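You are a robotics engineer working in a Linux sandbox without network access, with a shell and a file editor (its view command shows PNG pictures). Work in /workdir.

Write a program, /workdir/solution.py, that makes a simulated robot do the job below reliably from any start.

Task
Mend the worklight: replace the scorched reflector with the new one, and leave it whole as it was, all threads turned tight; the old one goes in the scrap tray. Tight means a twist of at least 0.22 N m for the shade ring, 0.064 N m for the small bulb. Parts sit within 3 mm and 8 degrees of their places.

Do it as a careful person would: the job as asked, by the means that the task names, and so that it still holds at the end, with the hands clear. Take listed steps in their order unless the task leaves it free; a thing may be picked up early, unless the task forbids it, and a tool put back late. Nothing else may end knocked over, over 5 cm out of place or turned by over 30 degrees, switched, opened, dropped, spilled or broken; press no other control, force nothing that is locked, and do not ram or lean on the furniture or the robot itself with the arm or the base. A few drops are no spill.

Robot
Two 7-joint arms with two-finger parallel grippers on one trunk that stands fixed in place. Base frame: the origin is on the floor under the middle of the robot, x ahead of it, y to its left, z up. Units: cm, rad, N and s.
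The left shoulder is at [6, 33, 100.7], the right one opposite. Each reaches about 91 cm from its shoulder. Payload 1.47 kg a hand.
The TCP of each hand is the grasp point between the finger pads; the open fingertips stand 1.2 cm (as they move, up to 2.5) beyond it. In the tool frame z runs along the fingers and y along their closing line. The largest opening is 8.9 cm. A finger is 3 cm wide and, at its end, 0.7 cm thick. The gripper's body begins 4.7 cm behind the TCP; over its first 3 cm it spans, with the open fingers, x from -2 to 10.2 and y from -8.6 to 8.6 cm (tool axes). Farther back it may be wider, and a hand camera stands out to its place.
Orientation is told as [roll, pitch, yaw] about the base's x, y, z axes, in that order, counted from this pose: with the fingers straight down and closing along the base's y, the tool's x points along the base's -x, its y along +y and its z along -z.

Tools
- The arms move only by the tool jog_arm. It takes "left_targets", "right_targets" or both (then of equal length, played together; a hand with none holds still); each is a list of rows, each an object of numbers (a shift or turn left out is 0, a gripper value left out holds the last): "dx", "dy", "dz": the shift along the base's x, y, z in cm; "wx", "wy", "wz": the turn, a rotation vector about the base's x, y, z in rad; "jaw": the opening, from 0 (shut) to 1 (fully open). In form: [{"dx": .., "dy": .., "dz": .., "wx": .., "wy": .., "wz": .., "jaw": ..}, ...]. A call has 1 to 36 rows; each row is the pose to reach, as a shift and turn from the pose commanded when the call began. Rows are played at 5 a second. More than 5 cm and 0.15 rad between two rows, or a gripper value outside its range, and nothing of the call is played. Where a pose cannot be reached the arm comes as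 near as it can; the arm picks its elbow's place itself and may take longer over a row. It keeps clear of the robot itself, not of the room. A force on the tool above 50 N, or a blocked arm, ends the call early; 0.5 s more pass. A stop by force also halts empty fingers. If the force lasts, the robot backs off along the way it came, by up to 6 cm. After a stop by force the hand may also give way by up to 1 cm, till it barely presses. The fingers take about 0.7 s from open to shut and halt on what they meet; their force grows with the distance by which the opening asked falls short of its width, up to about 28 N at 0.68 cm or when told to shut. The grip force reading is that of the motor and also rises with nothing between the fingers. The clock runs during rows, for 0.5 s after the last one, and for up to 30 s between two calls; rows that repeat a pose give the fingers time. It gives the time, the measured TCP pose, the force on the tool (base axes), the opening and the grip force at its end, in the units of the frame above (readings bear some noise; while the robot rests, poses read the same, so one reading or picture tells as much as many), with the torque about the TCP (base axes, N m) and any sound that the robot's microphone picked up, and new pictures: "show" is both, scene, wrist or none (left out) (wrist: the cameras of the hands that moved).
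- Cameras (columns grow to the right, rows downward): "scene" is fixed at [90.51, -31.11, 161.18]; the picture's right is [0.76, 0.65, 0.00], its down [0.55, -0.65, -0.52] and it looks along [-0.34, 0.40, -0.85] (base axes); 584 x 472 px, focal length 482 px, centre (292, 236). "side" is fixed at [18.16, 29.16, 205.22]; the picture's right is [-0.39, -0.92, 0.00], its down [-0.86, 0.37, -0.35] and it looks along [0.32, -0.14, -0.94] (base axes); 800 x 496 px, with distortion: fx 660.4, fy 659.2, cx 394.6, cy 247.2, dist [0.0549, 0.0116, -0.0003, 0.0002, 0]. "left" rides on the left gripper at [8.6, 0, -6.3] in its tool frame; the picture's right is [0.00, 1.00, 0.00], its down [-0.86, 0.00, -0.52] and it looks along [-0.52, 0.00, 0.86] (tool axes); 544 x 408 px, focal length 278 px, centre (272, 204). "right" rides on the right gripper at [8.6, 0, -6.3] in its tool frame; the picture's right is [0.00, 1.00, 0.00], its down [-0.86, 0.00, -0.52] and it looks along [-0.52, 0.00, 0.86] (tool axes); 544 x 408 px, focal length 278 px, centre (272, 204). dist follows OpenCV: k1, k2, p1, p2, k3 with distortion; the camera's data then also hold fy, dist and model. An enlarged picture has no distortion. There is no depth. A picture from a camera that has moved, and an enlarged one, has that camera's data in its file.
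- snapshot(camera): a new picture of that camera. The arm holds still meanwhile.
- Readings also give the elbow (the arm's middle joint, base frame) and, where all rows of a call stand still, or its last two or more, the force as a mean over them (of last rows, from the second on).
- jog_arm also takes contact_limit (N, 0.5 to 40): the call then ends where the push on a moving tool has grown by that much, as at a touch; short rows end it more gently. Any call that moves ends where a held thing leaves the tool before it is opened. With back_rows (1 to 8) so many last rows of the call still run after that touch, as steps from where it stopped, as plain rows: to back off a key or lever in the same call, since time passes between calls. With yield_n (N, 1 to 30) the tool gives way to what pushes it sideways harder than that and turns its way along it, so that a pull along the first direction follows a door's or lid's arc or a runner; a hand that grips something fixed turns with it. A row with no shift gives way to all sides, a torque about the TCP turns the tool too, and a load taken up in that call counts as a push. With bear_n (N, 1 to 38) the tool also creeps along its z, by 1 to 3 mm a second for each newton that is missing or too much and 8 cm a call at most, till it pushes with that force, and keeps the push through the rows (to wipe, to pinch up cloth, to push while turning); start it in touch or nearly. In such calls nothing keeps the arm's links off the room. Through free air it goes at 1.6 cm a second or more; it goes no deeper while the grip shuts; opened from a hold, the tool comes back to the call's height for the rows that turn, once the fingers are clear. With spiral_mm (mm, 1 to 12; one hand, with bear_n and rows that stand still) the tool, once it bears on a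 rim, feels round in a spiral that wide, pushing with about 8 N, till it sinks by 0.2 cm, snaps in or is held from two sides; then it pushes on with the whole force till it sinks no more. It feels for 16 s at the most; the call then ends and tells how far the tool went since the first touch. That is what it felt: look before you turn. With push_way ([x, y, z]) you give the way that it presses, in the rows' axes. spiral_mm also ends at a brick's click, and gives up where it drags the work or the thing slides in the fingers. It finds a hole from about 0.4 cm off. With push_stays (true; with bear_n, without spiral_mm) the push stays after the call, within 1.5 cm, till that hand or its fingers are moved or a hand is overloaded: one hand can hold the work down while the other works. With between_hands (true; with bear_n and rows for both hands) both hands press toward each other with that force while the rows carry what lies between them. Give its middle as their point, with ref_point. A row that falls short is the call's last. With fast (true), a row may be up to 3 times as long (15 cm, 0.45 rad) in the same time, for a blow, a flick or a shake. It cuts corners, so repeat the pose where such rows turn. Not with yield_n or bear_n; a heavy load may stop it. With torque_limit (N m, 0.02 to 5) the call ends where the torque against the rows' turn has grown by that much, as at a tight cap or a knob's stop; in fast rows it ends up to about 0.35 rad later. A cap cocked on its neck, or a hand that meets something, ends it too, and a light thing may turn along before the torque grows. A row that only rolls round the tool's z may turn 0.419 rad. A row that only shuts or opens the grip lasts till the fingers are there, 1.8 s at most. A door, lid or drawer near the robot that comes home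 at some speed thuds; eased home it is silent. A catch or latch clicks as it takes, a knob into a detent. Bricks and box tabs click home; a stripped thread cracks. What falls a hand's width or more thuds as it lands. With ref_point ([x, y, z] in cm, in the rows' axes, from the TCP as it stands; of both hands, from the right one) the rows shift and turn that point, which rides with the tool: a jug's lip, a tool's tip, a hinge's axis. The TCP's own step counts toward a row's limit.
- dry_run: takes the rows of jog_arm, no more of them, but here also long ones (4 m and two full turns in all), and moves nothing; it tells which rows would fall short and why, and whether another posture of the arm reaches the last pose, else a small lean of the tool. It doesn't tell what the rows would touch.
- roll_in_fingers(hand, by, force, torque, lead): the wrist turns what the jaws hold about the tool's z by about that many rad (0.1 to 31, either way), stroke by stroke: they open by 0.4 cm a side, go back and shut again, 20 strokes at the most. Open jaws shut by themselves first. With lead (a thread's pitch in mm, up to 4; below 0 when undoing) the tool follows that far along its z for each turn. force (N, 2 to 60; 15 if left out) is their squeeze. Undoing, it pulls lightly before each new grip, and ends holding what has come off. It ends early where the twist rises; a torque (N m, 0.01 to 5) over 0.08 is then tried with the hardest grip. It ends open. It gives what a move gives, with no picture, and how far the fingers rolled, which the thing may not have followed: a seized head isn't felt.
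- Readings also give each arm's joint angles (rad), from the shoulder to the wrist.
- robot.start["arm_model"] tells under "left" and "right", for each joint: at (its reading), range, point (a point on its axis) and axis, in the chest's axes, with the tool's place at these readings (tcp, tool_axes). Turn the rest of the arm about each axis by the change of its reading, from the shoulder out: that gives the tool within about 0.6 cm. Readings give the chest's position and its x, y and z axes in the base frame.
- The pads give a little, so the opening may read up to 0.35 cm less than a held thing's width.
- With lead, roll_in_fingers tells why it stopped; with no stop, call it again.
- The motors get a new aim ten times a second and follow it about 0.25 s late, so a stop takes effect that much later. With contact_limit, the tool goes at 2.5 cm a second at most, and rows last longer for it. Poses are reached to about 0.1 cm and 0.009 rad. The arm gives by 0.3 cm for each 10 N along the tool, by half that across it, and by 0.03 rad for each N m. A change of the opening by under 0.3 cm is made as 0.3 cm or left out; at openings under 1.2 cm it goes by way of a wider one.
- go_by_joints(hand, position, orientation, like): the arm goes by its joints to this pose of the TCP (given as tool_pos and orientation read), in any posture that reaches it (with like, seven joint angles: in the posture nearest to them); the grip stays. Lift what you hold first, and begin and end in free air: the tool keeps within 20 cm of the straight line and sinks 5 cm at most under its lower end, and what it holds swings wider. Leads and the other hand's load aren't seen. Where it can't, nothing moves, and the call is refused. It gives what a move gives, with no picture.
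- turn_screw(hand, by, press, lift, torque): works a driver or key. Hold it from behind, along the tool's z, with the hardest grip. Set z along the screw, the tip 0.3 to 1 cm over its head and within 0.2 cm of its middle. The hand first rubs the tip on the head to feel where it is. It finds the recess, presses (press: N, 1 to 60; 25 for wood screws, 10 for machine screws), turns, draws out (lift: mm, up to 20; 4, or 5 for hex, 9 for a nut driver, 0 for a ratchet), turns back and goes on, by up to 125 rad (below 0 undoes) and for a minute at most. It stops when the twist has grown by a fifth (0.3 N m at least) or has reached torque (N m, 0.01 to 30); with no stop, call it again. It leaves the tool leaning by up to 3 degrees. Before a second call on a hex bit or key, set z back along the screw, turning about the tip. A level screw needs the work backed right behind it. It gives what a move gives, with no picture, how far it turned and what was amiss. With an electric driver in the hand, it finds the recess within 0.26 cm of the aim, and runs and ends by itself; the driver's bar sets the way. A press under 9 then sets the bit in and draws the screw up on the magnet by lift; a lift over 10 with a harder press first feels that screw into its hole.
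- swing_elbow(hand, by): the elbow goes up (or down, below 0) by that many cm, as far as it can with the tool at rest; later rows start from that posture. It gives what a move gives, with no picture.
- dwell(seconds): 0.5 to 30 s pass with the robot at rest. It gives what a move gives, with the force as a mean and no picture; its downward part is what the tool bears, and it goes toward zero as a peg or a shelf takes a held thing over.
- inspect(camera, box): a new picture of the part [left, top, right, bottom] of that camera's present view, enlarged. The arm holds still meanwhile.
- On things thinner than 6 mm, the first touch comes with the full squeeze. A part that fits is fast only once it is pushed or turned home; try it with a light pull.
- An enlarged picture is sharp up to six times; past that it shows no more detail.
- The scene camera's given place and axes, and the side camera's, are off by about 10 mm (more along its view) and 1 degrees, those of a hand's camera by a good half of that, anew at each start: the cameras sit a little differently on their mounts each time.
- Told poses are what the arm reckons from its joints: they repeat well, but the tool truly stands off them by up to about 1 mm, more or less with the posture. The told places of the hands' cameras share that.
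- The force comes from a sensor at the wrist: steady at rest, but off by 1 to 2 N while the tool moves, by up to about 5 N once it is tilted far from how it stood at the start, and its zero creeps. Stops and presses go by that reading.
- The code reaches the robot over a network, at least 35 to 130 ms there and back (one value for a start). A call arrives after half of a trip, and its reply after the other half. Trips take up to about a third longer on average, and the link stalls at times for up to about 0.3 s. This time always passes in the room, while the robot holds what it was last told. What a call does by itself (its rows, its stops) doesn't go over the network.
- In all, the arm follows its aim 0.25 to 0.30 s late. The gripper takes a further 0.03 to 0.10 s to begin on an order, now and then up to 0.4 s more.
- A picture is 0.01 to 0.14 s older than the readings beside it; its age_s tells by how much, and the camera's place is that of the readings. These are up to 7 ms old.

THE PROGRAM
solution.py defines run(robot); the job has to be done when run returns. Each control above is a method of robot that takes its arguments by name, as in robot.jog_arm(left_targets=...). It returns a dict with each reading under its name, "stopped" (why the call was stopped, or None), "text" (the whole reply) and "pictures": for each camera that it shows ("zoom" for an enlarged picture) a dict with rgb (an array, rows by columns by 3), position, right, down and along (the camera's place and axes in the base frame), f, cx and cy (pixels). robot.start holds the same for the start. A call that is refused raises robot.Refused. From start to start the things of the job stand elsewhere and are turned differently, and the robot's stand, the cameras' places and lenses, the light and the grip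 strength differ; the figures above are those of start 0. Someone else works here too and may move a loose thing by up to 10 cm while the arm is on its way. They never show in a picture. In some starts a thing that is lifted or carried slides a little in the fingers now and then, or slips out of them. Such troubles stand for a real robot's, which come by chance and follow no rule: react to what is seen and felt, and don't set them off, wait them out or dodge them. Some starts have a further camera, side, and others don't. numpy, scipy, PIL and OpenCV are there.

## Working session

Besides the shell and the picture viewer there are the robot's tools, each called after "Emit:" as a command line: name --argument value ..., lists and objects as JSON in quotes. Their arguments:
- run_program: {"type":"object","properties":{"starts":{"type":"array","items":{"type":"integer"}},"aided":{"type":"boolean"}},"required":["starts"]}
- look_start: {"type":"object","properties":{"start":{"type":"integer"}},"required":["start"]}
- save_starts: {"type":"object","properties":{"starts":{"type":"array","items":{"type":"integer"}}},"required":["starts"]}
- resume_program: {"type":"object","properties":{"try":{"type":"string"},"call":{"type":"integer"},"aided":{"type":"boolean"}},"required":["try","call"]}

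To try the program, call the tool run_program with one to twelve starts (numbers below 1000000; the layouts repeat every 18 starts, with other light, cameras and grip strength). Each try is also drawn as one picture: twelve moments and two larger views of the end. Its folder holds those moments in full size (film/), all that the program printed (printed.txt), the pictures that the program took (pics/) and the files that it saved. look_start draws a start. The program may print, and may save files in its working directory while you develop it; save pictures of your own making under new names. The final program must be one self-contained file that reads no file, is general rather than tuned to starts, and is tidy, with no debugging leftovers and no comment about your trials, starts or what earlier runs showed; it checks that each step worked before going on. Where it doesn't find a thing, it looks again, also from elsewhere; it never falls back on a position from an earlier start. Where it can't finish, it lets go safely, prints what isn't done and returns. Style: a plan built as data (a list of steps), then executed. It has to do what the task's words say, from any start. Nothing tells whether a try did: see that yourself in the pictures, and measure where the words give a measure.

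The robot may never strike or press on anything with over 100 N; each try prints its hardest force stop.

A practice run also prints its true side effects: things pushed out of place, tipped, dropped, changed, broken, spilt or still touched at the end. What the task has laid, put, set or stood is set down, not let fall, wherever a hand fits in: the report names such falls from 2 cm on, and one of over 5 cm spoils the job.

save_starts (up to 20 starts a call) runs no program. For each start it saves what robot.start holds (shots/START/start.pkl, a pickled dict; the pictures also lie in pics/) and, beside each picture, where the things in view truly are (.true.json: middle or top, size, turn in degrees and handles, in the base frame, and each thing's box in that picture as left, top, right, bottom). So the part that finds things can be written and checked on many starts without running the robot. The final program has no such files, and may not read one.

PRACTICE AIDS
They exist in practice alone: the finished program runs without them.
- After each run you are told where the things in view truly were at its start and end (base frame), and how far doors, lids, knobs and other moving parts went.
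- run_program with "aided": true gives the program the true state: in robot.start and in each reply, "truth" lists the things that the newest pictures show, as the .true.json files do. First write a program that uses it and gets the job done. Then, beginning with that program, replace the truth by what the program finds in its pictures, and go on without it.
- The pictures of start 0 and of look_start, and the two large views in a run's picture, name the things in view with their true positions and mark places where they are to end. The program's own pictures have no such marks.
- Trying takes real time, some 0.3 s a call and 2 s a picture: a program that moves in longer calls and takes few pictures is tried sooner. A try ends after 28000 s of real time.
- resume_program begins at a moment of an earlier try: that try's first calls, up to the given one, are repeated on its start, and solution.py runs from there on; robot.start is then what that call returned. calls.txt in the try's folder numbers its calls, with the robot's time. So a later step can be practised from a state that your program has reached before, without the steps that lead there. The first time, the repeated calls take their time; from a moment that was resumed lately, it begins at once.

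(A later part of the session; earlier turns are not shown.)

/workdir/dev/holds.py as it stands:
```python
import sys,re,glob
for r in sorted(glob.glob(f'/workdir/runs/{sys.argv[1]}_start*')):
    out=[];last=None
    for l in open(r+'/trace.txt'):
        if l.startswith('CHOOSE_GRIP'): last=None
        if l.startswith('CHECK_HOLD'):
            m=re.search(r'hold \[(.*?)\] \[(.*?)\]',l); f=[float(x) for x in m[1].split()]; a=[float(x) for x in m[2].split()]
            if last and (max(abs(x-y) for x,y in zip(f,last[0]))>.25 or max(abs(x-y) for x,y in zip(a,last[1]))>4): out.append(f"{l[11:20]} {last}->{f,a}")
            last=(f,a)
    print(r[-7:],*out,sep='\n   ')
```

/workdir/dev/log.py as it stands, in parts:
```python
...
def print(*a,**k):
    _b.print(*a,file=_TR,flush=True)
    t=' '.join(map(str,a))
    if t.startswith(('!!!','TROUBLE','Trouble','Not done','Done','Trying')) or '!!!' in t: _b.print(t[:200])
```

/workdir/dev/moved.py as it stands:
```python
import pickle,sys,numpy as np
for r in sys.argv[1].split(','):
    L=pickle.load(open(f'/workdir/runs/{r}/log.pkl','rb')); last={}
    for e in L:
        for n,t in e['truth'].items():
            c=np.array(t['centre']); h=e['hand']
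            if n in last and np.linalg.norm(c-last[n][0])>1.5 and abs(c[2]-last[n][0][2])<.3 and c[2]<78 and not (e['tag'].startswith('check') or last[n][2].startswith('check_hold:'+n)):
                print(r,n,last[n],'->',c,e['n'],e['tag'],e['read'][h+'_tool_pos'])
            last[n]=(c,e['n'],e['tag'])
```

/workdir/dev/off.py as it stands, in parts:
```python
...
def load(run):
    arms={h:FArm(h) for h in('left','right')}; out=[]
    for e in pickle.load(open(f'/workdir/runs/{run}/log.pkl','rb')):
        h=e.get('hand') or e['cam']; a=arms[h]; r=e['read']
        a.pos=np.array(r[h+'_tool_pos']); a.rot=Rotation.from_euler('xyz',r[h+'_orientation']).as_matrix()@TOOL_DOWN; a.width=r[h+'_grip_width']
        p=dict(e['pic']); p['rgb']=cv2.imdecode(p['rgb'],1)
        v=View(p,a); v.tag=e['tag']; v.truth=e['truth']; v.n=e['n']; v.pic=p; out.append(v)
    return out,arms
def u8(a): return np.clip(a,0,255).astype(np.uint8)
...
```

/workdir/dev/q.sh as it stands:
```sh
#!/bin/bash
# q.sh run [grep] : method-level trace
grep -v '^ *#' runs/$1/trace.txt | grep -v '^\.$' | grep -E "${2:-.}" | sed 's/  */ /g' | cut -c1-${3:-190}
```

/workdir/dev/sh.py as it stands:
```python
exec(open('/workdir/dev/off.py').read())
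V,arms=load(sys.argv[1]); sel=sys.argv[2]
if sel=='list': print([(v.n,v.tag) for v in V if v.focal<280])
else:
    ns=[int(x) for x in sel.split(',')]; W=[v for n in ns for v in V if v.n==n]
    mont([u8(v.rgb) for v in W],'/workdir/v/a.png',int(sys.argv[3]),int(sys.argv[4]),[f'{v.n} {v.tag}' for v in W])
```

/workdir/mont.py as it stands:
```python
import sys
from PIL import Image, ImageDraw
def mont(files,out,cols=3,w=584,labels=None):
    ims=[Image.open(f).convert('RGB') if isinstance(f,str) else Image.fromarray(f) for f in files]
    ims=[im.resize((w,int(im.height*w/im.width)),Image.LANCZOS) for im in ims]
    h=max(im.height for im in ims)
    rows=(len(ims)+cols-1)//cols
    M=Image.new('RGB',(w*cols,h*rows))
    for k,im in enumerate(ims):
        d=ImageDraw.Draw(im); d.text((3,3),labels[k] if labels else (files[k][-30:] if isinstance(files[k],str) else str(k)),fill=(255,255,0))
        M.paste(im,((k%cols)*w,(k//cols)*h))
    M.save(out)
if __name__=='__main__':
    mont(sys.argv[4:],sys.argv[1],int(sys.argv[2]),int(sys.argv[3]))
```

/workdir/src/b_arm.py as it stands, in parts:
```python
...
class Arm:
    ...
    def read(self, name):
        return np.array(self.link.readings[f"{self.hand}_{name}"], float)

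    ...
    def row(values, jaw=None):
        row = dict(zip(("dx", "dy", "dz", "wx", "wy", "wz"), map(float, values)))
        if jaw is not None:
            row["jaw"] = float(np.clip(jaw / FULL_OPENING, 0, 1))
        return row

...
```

```bash
cd /workdir; python dev/moved.py 035_start76,035_start74,035_start89 | grep -v plug; dev/q.sh 035_start76 . 330 | grep -n -A22 'Trouble: the shade ring is no' | grep -v -E 'FIT_HEI|TIGHTEN|SCREW_D|AIM|INSERT|LOWER' | cut -c1-260 | sed 's/worklight \[.*| new refle/new/' | head -24; for s in 74 79; do grep -B1 -m1 "fell short" runs/035_start$s/trace.txt | cut -c1-300; done; grep -B7 -m1 "bare table" runs/035_start86/trace.txt | cut -c1-200; python dev/holds.py 035 | grep -B1 '^  '
```

```text
035_start76 shade ring (array([ 51.9, -57. ,  72.9]), 179, 'sight:new reflector') -> [ 44.7 -57.1  72.9] 182 sight:shade ring [51.92, -56.97, 78.15]
035_start74 new reflector (array([61.3, 31.4, 73.5]), 175, 'sight:new reflector') -> [58.9 35.8 73.5] 178 sight:new reflector [61.77, 37.54, 75.89]
035_start89 new reflector (array([50.6, 34.2, 73.5]), 153, 'find_tray:') -> [57.1 34.8 73.5] 159 sight:new reflector [50.54, 40.93, 80.29]
56:Trouble: the shade ring is no longer where it was.
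57-TRUTH new [49.5, -5.8, 81.9] t0 y-153.0 | shade rin [44.7, -57.1, 72.9] t0 y-12.0 | small bul [63.2, -14.7, 73.8] t80 y-109.0 | wire guar [58.9, 6.1, 75.6] t0 y-107.0
58-HUNT shade rin@[ 44.75 -57.25 72.02] table err[ 0.05 -0.15 0.07] tilt 0/0 1.0 
59-FIND shade rin@[ 44.75 -57.25 72.02] table err[ 0.05 -0.15 0.07] tilt 0/0 
60-CHOOSE_GRIP shade rin@[ 44.75 -57.25 72.02] table err[ 0.05 -0.15 0.07] tilt 0/0 right [0. 0. 2.3] [ 0. 0. -1.] 
61-SIGHT shade rin@[ 44.72 -57.22 72.02] table err[ 0.02 -0.12 0.07] tilt 0/0 0.04 
62-SIGHT shade rin@[ 44.66 -57.17 72.02] table err[-0.04 -0.07 0.07] tilt 0/0 0.08 
63-CHECK_HOLD shade rin@[ 44.66 -57.27 75.07] hand err[-0.04 -0.08 0.12] tilt 0/0 hold [0.08 0.06 2.19] [-0.27 -0.04] 
65-CHECK_HOLD shade rin@[49.46 -5.97 84.69] hand err[ 0.06 -0.17 0.14] tilt 0/0 hold [-0.08 0.12 2.21] [-0.2 0.16] 
71-SIGHT shade rin@[49.48 -5.96 80.62] lamp err[-0.02 -0.16 0.07] tilt 0/0 0.19 
72-LET_GO shade rin@[49.48 -5.96 80.62] lamp err[-0.02 -0.16 0.07] tilt 0/0 
73-CHOOSE_GRIP small bul@[ 55.03 -18.01 72.02] table err[-8.17 -3.31 1.9 ] tilt 0/80 ??? right [0. 0. 5.4] [ 0. 0. -1.] 
74-Trouble: the small bulb is no longer where it was.
75-TRUTH new [49.5, -5.7, 81.9] t0 y-157.0 | shade rin [49.5, -5.8, 81.5] t0 y33.0 | small bul [63.2, -14.7, 73.8] t80 y-109.0 | wire guar [58.9, 6.1, 75.6] t0 y-107.0
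76-HUNT small bul@[ 63.5 -16. 72.02] table err[ 0.3 -1.3 1.9] tilt 0/80 ??? 1.0 
77-FIND small bul@[ 63.5 -16. 72.02] table err[ 0.3 -1.3 1.9] tilt 0/80 ??? 
78-CHOOSE_GRIP small bul@[ 63.5 -16. 72.02] table err[ 0.3 -1.3 1.9] tilt 0/80 ??? left [2.26 0. 5.35] [-0.39 0. -0.92] 
   #22 jog_ r t39 [61.83, 1.56, 95.29] [0.026, -0.037, -0.587] F [-0.2, -0.5, -0.2] T 0.0 w 8.87 j7 -1.529  ['right hand out of reach, approached as far as the arm can: row 1 (row 1: joint 1 at its end (1 is at the shoul']
Trouble: the right arm fell short.
   #23 jog_ r t42 [64.14, 2.49, 94.73] [0.098, -0.065, -0.534] F [0.2, 0.4, -0.3] T 0.0 w 8.88 j7 -1.595  ['right hand out of reach, approached as far as the arm can: row 1 (row 1: joint 1 at its end (1 is at the shoul']
Trouble: the right arm fell short.
   #113 jog_ l t364 [63.12, 16.26, 87.11] [-0.004, 0.002, 2.868] F [-0.3, 0.2, -0.2] T 0.0 w 5.72 j7 0.07  
   #114 jog_ l t367 [68.99, 16.94, 87.05] [-0.003, -0.007, 1.096] F [-0.4, -0.1, -0.2] T 0.01 w 5.72 j7 -1.623  
   #115 jog_ l t371 [68.97, 17.08, 77.31] [-0.003, -0.009, 1.098] F [-0.1, -0.1, -0.1] T 0.01 w 5.72 j7 -1.593 {'contact_limit': 5} 
CHECK_HOLD shade rin@[68.95 17.12 75.09] hand err[-0.05 -0.08  0.14] tilt 0/0  hold [-0.01  0.04  2.22] [-0.99 -0.3 ] 
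   #118 jog_ l t373 [69.04, 16.92, 77.36] [-0.003, -0.009, 1.089] F [-0.1, -0.1, -0.1] T 0.0 w 5.72 j7 -1.599  
   #119 jog_ l t375 [68.99, 17.0, 76.17] [-0.003, -0.007, 1.089] F [-0.4, 0.0, 0.0] T -0.01 w 5.72 j7 -1.595 {'contact_limit': 3} ['stopped in row 5 (left hand): the force on the tool changed by as mu
LOWER shade rin@[68.97 17.04 73.95] hand err[-0.03 -0.06  0.1 ] tilt 0/0 1.91  
Trouble: the shade ring did not come down on the bare table.
start76
   scorched  ([-0.14, 6.74, 3.89], [-0.61, 1.31])->([0.05, 6.72, 4.24], [-4.16, 1.29])
start77
   small bul ([-0.13, -0.04, 5.43], [0.11, 0.46])->([-0.12, -0.4, 5.39], [0.81, 7.08])
   wire guar ([0.07, -0.04, 4.58], [0.07, -0.61])->([0.09, 0.03, 4.89], [0.36, 0.1])
--
start89
   wire guar ([0.01, -0.04, 4.56], [-0.66, -0.1])->([0.06, -0.06, 5.39], [-0.36, 0.21])
   scorched  ([-0.1, 6.52, 3.82], [-1.25, 0.29])->([-0.09, 6.54, 4.52], [-1.53, 1.63])
```

```bash
cd /workdir; python - <<'E'
import pickle
L=pickle.load(open('runs/035_start76/log.pkl','rb')); last=None
for e in L:
    t=e['truth'].get('small bulb')
    if t and e['n']>75 and e['n']<190: print(e['n'],e['cam'],e['tag'],t['centre'],t['tilt'],e['read'][e['hand']+'_tool_pos'])
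E
grep -n -E '^ *#(1[12][0-9]|13[0-9]) ' runs/035_start76/trace.txt | sed 's/jog_ //; s/, /,/g' | cut -c1-130 | head -28; python dev/sh.py 035_start86 116 1 544; cp v/a.png v/b.png
```

```text
76 zoom check_hold:small bulb [49.5, -5.9, 88.4] 0 [49.57, -5.89, 90.26]
80 right check_hold:small bulb [55.0, -18.0, 78.6] 1 [55.0, -17.97, 80.5]
81 zoom check_hold:small bulb [55.0, -18.0, 78.6] 1 [55.0, -17.97, 80.5]
88 right sight:small bulb [55.0, -17.9, 75.7] 0 [54.92, -17.89, 83.7]
91 right sight:shade ring [55.0, -17.9, 75.7] 0 [49.47, -5.95, 86.87]
95 right sight:shade ring [55.0, -17.9, 75.7] 0 [49.56, -5.98, 82.88]
99 right unscrew:shade ring [55.0, -17.9, 75.7] 0 [49.57, -5.91, 83.69]
105 right check_hold:shade ring [55.0, -17.9, 75.7] 0 [49.52, -5.98, 87.16]
106 zoom check_hold:shade ring [55.0, -17.9, 75.7] 0 [49.52, -5.98, 87.16]
110 right check_hold:shade ring [55.0, -17.9, 75.7] 0 [52.04, -57.19, 77.32]
111 zoom check_hold:shade ring [55.0, -17.9, 75.7] 0 [52.04, -57.19, 77.32]
118 right sight:shade ring [55.0, -17.9, 75.7] 0 [51.96, -56.99, 78.16]
121 right find_tray: [55.0, -17.9, 75.7] 0 [53.06, -34.97, 96.08]
123 right sight:scorched reflector [55.0, -17.9, 75.7] 0 [46.2, -0.26, 88.72]
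126 right sight:scorched reflector [55.0, -17.9, 75.7] 0 [46.06, -0.4, 84.36]
130 right check_hold:scorched reflector [55.0, -17.9, 75.7] 0 [46.19, -0.54, 87.75]
131 zoom check_hold:scorched reflector [55.0, -17.9, 75.7] 0 [46.19, -0.54, 87.75]
134 right check_hold:scorched reflector [63.2, -14.7, 73.8] 80 [54.37, -28.26, 80.64]
135 zoom check_hold:scorched reflector [63.2, -14.7, 73.8] 80 [54.37, -28.26, 80.64]
148 right sight:scorched reflector [63.2, -14.7, 73.8] 80 [54.38, -28.3, 80.76]
151 right find_tray: [63.2, -14.7, 73.8] 80 [53.03, -34.97, 96.01]
154 right sight:new reflector [63.2, -14.7, 73.8] 80 [45.71, 22.88, 80.32]
157 right sight:new reflector [63.2, -14.7, 73.8] 80 [45.68, 22.37, 75.87]
160 right  [63.2, -14.7, 73.8] 80 [45.71, 22.33, 75.96]
162 right check_hold:new reflector [63.2, -14.7, 73.8] 80 [45.64, 22.29, 78.93]
163 zoom check_hold:new reflector [63.2, -14.7, 73.8] 80 [45.64, 22.29, 78.93]
166 right aim_at_socket:new reflector [63.2, -14.7, 73.8] 80 [49.73, -12.08, 87.68]
167 zoom aim_at_socket:new reflector [63.2, -14.7, 73.8] 80 [49.73, -12.08, 87.68]
169 right check_hold:new reflector [63.2, -14.7, 73.8] 80 [46.12, -0.13, 87.78]
170 zoom check_hold:new reflector [63.2, -14.7, 73.8] 80 [46.12, -0.13, 87.78]
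179 right sight:new reflector [63.2, -14.7, 73.8] 80 [45.48, -0.21, 88.24]
182 right sight:shade ring [63.2, -14.7, 73.8] 80 [51.92, -56.97, 78.15]
188 right find:shade ring [63.2, -14.7, 73.8] 80 [51.01, -56.6, 96.04]
110:   #112 r t354 [52.04,-56.91,77.32] [-0.002,-0.002,2.662] F [0.5,0.3,-0.1] T 0.01 w 5.67 j7 0.091  
111:   #113 r t356 [52.1,-56.98,74.94] [-0.005,0.0,2.66] F [0.0,0.0,-0.2] T 0.0 w 5.67 j7 0.098 {'contact_limit': 3} 
112:   #114 r t356 [51.99,-57.03,74.92] [-0.012,0.003,2.662] F [0.0,0.0,-0.2] T -0.01 w 5.67 j7 0.086  
113:   #115 r t358 [51.96,-57.03,74.42] [-0.012,0.003,2.66] F [-0.1,0.0,0.0] T 0.0 w 5.67 j7 0.087 {'contact_limit': 2} ['stopped 
115:   #116 r t360 [51.96,-57.02,74.42] [-0.012,0.003,2.66] F [-0.17,0.03,-0.05] T 0.0 w 7.0 j7 0.087  
116:   #117 r t362 [51.96,-56.99,78.16] [-0.012,0.005,2.66] F [-0.1,0.0,-0.1] T -0.01 w 7.0 j7 0.072  
119:   #119 r t364 [51.92,-57.0,96.04] [-0.012,0.003,2.66] F [-0.2,0.1,-0.4] T -0.01 w 7.0 j7 0.016  
120:   #120 r t367 [53.06,-34.97,96.08] [0.002,0.545,3.098] F [-0.2,-0.4,-0.1] T 0.02 w 8.88 j7 -0.227  
123:   #122 r t370 [46.2,-0.26,88.72] [0.002,-0.005,-2.585] F [0.0,-0.1,-0.1] T -0.01 w 2.25 j7 0.394  
125:   #124 r t371 [46.02,-0.48,88.66] [0.0,0.003,-2.586] F [-0.2,-0.1,-0.1] T 0.0 w 2.25 j7 0.387  
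126:   #125 r t374 [46.06,-0.4,84.36] [0.0,0.003,-2.586] F [0.0,-0.1,0.0] T 0.0 w 2.25 j7 0.442 {'contact_limit': 4} 
128:   #127 r t375 [46.14,-0.53,84.33] [0.0,-0.005,-2.587] F [0.1,0.2,0.1] T 0.0 w 2.25 j7 0.438  
129:   #128 r t377 [46.14,-0.48,84.35] [0.0,-0.003,-2.583] F [0.11,0.78,0.07] T 0.07 w 0.45 j7 0.435  
130:   #129 r t379 [46.19,-0.54,87.75] [-0.003,-0.005,-2.59] F [0.1,0.0,-1.1] T -0.01 w 0.45 j7 0.393  
132:   #132 r t383 [54.41,-28.22,87.78] [0.012,-0.002,3.103] F [0.1,0.2,-0.8] T 0.0 w 0.4 j7 0.288  
133:   #133 r t386 [54.37,-28.26,80.64] [0.015,-0.011,3.096] F [-0.1,-0.1,-1.2] T 0.0 w 0.4 j7 0.398 {'contact_limit': 5} 
135:   #136 r t388 [54.5,-28.18,80.67] [0.01,-0.035,3.105] F [0.1,0.1,-0.8] T 0.0 w 0.4 j7 0.38  
136:   #137 r t389 [54.46,-28.25,80.78] [0.014,-0.04,3.098] F [0.0,0.2,-1.1] T -0.01 w 0.4 j7 0.384  
137:   #138 r t390 [54.29,-28.24,80.6] [0.014,-0.042,3.095] F [0.1,0.0,-1.0] T -0.01 w 0.4 j7 0.387  
138:   #139 r t391 [54.48,-28.23,80.6] [0.01,-0.04,3.103] F [0.0,-0.1,-0.8] T -0.01 w 0.4 j7 0.379  
```

```bash
cd /workdir; ls runs/035_start76/film | head -20; python - <<'E'
exec(open('dev/off.py').read())
from PIL import Image
V,arms=load('035_start76'); W=[v for v in V if v.n in(121,130,134,151)]
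V2,_=load('035_start86')
F=sorted(glob.glob('runs/035_start76/film/*'))
mont([u8(v.rgb) for v in W+[v for v in V2 if v.n==116]]+[np.array(Image.open(F[6]).convert('RGB'))],'v/a.png',3,520,[f'{v.n} {v.tag}' for v in W]+['86','film'])
E
```

```text
00_0s.png
01_26s.png
02_55s.png
03_81s.png
04_117s.png
05_150s.png
06_247s.png
07_375s.png
08_464s.png
09_624s.png
10_670s.png
11_676s.png
```

View /workdir/v/a.png

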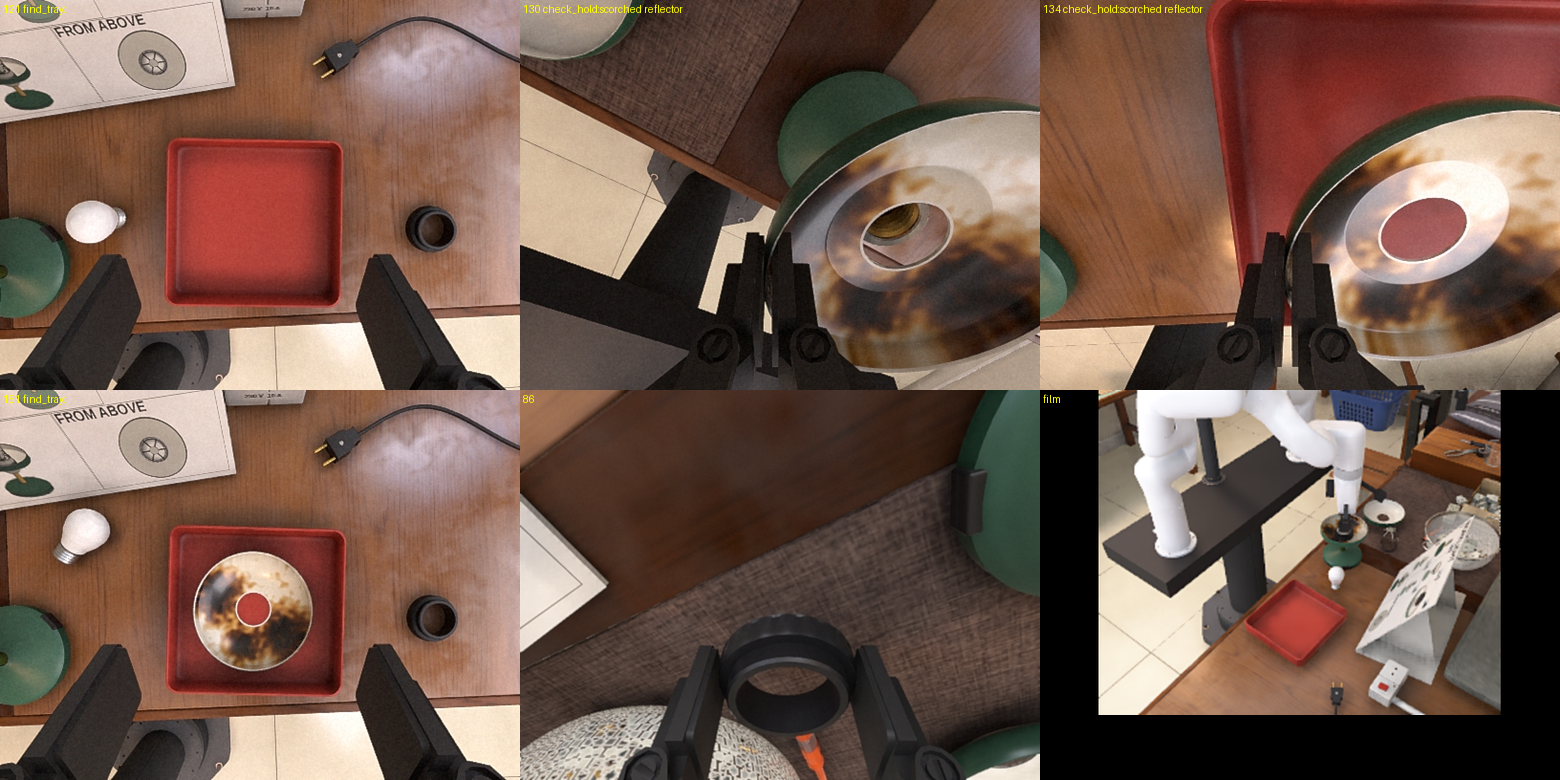

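```bash
cd /workdir; sed -n 130,135p runs/035_start76/calls.txt | cut -c1-260; cat > solution.py <<'E'
import numpy as np
def run(robot):
    def step(n,**row):
        r=robot.jog_arm(right_targets=[{k:v*(i+1)/n for k,v in row.items()} for i in range(n)],show='scene')
        t={t['name']:t for t in r['truth'] if 'centre' in t}.get('small bulb')
        print(round(r['clock'],1),r['right_tool_pos'],r['right_wrist_force'],t and (t['centre'],t['tilt']))
    for k in range(5): step(2,dx=8.2/5,dy=-27.7/5,wz=-0.59/5)
    for k in range(4): step(2,dz=-7.1/4)
    for k in range(2): step(1,dz=0)
E
```

```text
130 378.9 s snapshot
131 379.9 s inspect
132 382.7 s jog_arm
133 386.1 s jog_arm
134 386.2 s snapshot
135 387.2 s inspect
```

Emit:
resume_program --try "035_start76" --call 131 --aided true

```text
start 76: the program ran to its end; ended at 391 s after 11 calls; force stops 0; side effects: lamp scorched is still touched; picture: runs/036_start76/film.png
truly, at the start (base frame, cm): worklight middle [49.5, -5.9, 77.3], turned -139.0 degrees; new reflector middle [50.6, 18.2, 73.5], turned -138.0 degrees; shade ring middle [49.5, -5.9, 81.5], turned -139.0 degrees; small bulb middle [49.5, -5.9, 84.3], turned -139.0 degrees; wire guard middle [49.5, -5.9, 85.4], turned -139.0 degrees; scorched reflector middle [49.5, -5.9, 81.9], turned -139.0 degrees; scrap tray top [53.9, -35.1, 72.4], turned -93.0 degrees; orange tester screwdriver middle [68.0, 20.1, 72.6], turned -12.0 degrees; white plug middle [72.2, 17.9, 74.0], turned 161.0 degrees; white plug middle [72.8, 14.1, 73.3], turned -151.0 degrees; white plug middle [74.7, 10.0, 73.7], turned 85.0 degrees; steel colander middle [77.5, 15.6, 76.3], turned -117.0 degrees; white plug middle [76.5, 20.7, 73.4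], turned 137.0 degrees; three-way socket block middle [68.7, 32.3, 73.0], turned -171.0 degrees; white plug middle [78.7, 17.2, 74.3], turned -72.0 degrees; white plug middle [78.5, 9.2, 73.7], turned -82.0 degrees
truly, at the end (base frame, cm): worklight middle [49.6, -5.9, 77.3], turned -139.0 degrees; new reflector middle [50.6, 18.2, 73.5], turned -138.0 degrees; shade ring middle [51.9, -57.0, 72.9], turned -9.0 degrees; small bulb middle [55.0, -17.9, 75.7], turned 152.0 degrees; wire guard middle [58.9, 6.1, 75.6], turned -107.0 degrees; scorched reflector middle [54.0, -34.8, 77.8], turned -173.0 degrees; scrap tray top [53.9, -35.1, 72.4], turned -93.0 degrees; scrap tray middle [53.9, -35.1, 73.7], turned -93.0 degrees; pliers handle middle [59.7, 59.4, 81.0], turned to 0.0 degrees (shut 0.0, open 36.0); steel pliers middle [60.2, 58.2, 80.9], turned -90.0 degrees; insulating tape roll middle [66.4, 62.1, 81.4], turned -70.0 degrees; glass cup middle [71.6, 58.9, 83.9], turned -90.0 degrees; black screwdriver middle [61.6, 67.0, 81.4], turned 95.0 degrees; worklight leaflet middle [78.4, -16.3, 85.3], turned -83.0 degrees; black lamp plug middle [73.5, -45.9, 72.7], turned -150.0 degrees; outlet switch middle [81.9, -40.2, 75.9], turned to -12.0 degrees (shut -12.0, open 12.0)
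truly, parts that move: outlet switch turns from -12 (shut) to 12 (open) degrees: -12 at the start, -12 to -12 on the way, -12 at the end; lamp switch turns from -12 (shut) to 12 (open) degrees: -12 at the start, -12 to -12 on the way, -12 at the end; pliers handle turns from 0 (shut) to 36 (open) degrees: 0 at the start, 0 to 0 on the way, 0 at the end; left box flap turns from 0 (shut) to 204 (open) degrees: 204 at the start, 204 to 204 on the way, 204 at the end; top bench drawer slides from 0 (shut) to 414 (open) mm: 0 at the start, 0 to 0 on the way, 0 at the end
381.0 [47.83, -6.06, 87.75] [0.0, 0.1, -0.9] ([55.0, -17.9, 75.7], 0)
382.0 [49.44, -11.64, 87.77] [-0.2, 0.2, -0.7] ([55.0, -17.9, 75.7], 0)
383.1 [51.06, -17.19, 87.8] [0.1, 0.1, -0.9] ([55.0, -17.9, 75.7], 0)
384.2 [52.69, -22.72, 87.78] [0.0, -0.1, -0.9] ([55.0, -17.9, 75.7], 0)
385.2 [54.36, -28.19, 87.8] [0.1, 0.3, -0.9] ([55.0, -17.9, 75.7], 0)
386.3 [54.35, -28.23, 85.97] [-0.1, 0.0, -1.0] ([55.0, -17.9, 75.7], 0)
387.3 [54.38, -28.29, 84.22] [0.1, -0.1, -0.8] ([55.0, -17.9, 75.7], 0)
388.4 [54.39, -28.22, 82.39] [0.0, 0.0, -0.9] ([55.0, -17.9, 75.7], 0)
389.4 [54.35, -28.26, 80.6] [0.1, 0.0, -0.9] ([55.0, -17.9, 75.7], 0)
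390.3 [54.35, -28.28, 80.64] [0.0, 0.1, -1.0] ([55.0, -17.9, 75.7], 0)
391.2 [54.35, -28.28, 80.64] [0.1, 0.1, -0.8] ([55.0, -17.9, 75.7], 0)
```

```bash
cd /workdir; cat > solution.py <<'E'
import numpy as np
def run(robot):
    def see():
        r=robot.snapshot(camera='scene'); t={t['name']:t for t in r['truth'] if 'centre' in t}.get('small bulb'); print(t and (t['centre'],t['tilt']),end=' ')
    def step(n,**row):
        r=robot.jog_arm(right_targets=[{k:v*(i+1)/n for k,v in row.items()} for i in range(n)])
        print(round(r['clock'],1),r['right_tool_pos'],r['right_wrist_force'])
    step(10,dx=8.2,dy=-27.7,wz=-0.59)
    for k in range(3): see()
    for k in range(3): step(3,dz=-7.1/3); see()
E
```

```text
(no output)
```

Emit:
resume_program --try "035_start76" --call 131 --aided true

```text
start 76: the program ran to its end; ended at 387 s after 10 calls; force stops 0; side effects: lamp scorched is still touched; picture: runs/037_start76/film.png
truly, at the start (base frame, cm): worklight middle [49.5, -5.9, 77.3], turned -139.0 degrees; new reflector middle [50.6, 18.2, 73.5], turned -138.0 degrees; shade ring middle [49.5, -5.9, 81.5], turned -139.0 degrees; small bulb middle [49.5, -5.9, 84.3], turned -139.0 degrees; wire guard middle [49.5, -5.9, 85.4], turned -139.0 degrees; scorched reflector middle [49.5, -5.9, 81.9], turned -139.0 degrees; scrap tray top [53.9, -35.1, 72.4], turned -93.0 degrees; orange tester screwdriver middle [68.0, 20.1, 72.6], turned -12.0 degrees; white plug middle [72.2, 17.9, 74.0], turned 161.0 degrees; white plug middle [72.8, 14.1, 73.3], turned -151.0 degrees; white plug middle [74.7, 10.0, 73.7], turned 85.0 degrees; steel colander middle [77.5, 15.6, 76.3], turned -117.0 degrees; white plug middle [76.5,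 20.7, 73.4], turned 137.0 degrees; three-way socket block middle [68.7, 32.3, 73.0], turned -171.0 degrees; white plug middle [78.7, 17.2, 74.3], turned -72.0 degrees; white plug middle [78.5, 9.2, 73.7], turned -82.0 degrees
truly, at the end (base frame, cm): worklight middle [49.6, -5.9, 77.3], turned -139.0 degrees; new reflector middle [50.6, 18.2, 73.5], turned -138.0 degrees; shade ring middle [51.9, -57.0, 72.9], turned -9.0 degrees; small bulb middle [57.7, -14.8, 73.8], turned -157.0 degrees; wire guard middle [58.9, 6.1, 75.6], turned -107.0 degrees; scorched reflector middle [54.0, -34.7, 77.8], turned -173.0 degrees; scrap tray top [53.9, -35.1, 72.4], turned -93.0 degrees; scrap tray middle [53.9, -35.1, 73.7], turned -93.0 degrees; pliers handle middle [59.7, 59.4, 81.0], turned to 0.0 degrees (shut 0.0, open 36.0); steel pliers middle [60.2, 58.2, 80.9], turned -90.0 degrees; insulating tape roll middle [66.4, 62.1, 81.4], turned -70.0 degrees; glass cup middle [71.6, 58.9, 83.9], turned -90.0 degrees; black screwdriver middle [61.6, 67.0, 81.4], turned 95.0 degrees; worklight leaflet middle [78.4, -16.3, 85.3], turned -83.0 degrees; black lamp plug middle [73.5, -45.9, 72.7], turned -150.0 degrees; outlet switch middle [81.9, -40.2, 75.9], turned to -12.0 degrees (shut -12.0, open 12.0)
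truly, parts that move: pliers handle turns from 0 (shut) to 36 (open) degrees: 0 at the start, 0 to 0 on the way, 0 at the end; left box flap turns from 0 (shut) to 204 (open) degrees: 204 at the start, 204 to 204 on the way, 204 at the end; outlet switch turns from -12 (shut) to 12 (open) degrees: -12 at the start, -12 to -12 on the way, -12 at the end
382.6 [54.32, -28.24, 87.82] [0.1, 0.0, -0.8]
([57.7, -14.6, 74.3], 86) ([57.9, -14.7, 74.3], 84) ([57.9, -14.5, 74.3], 88) 384.1 [54.36, -28.23, 85.39] [0.2, 0.0, -0.9]
([57.7, -14.8, 73.8], 80) 385.4 [54.31, -28.24, 83.0] [0.1, 0.0, -0.9]
([57.7, -14.8, 73.8], 80) 386.8 [54.33, -28.23, 80.65] [0.0, -0.1, -0.9]
([57.7, -14.8, 73.8], 80)
```

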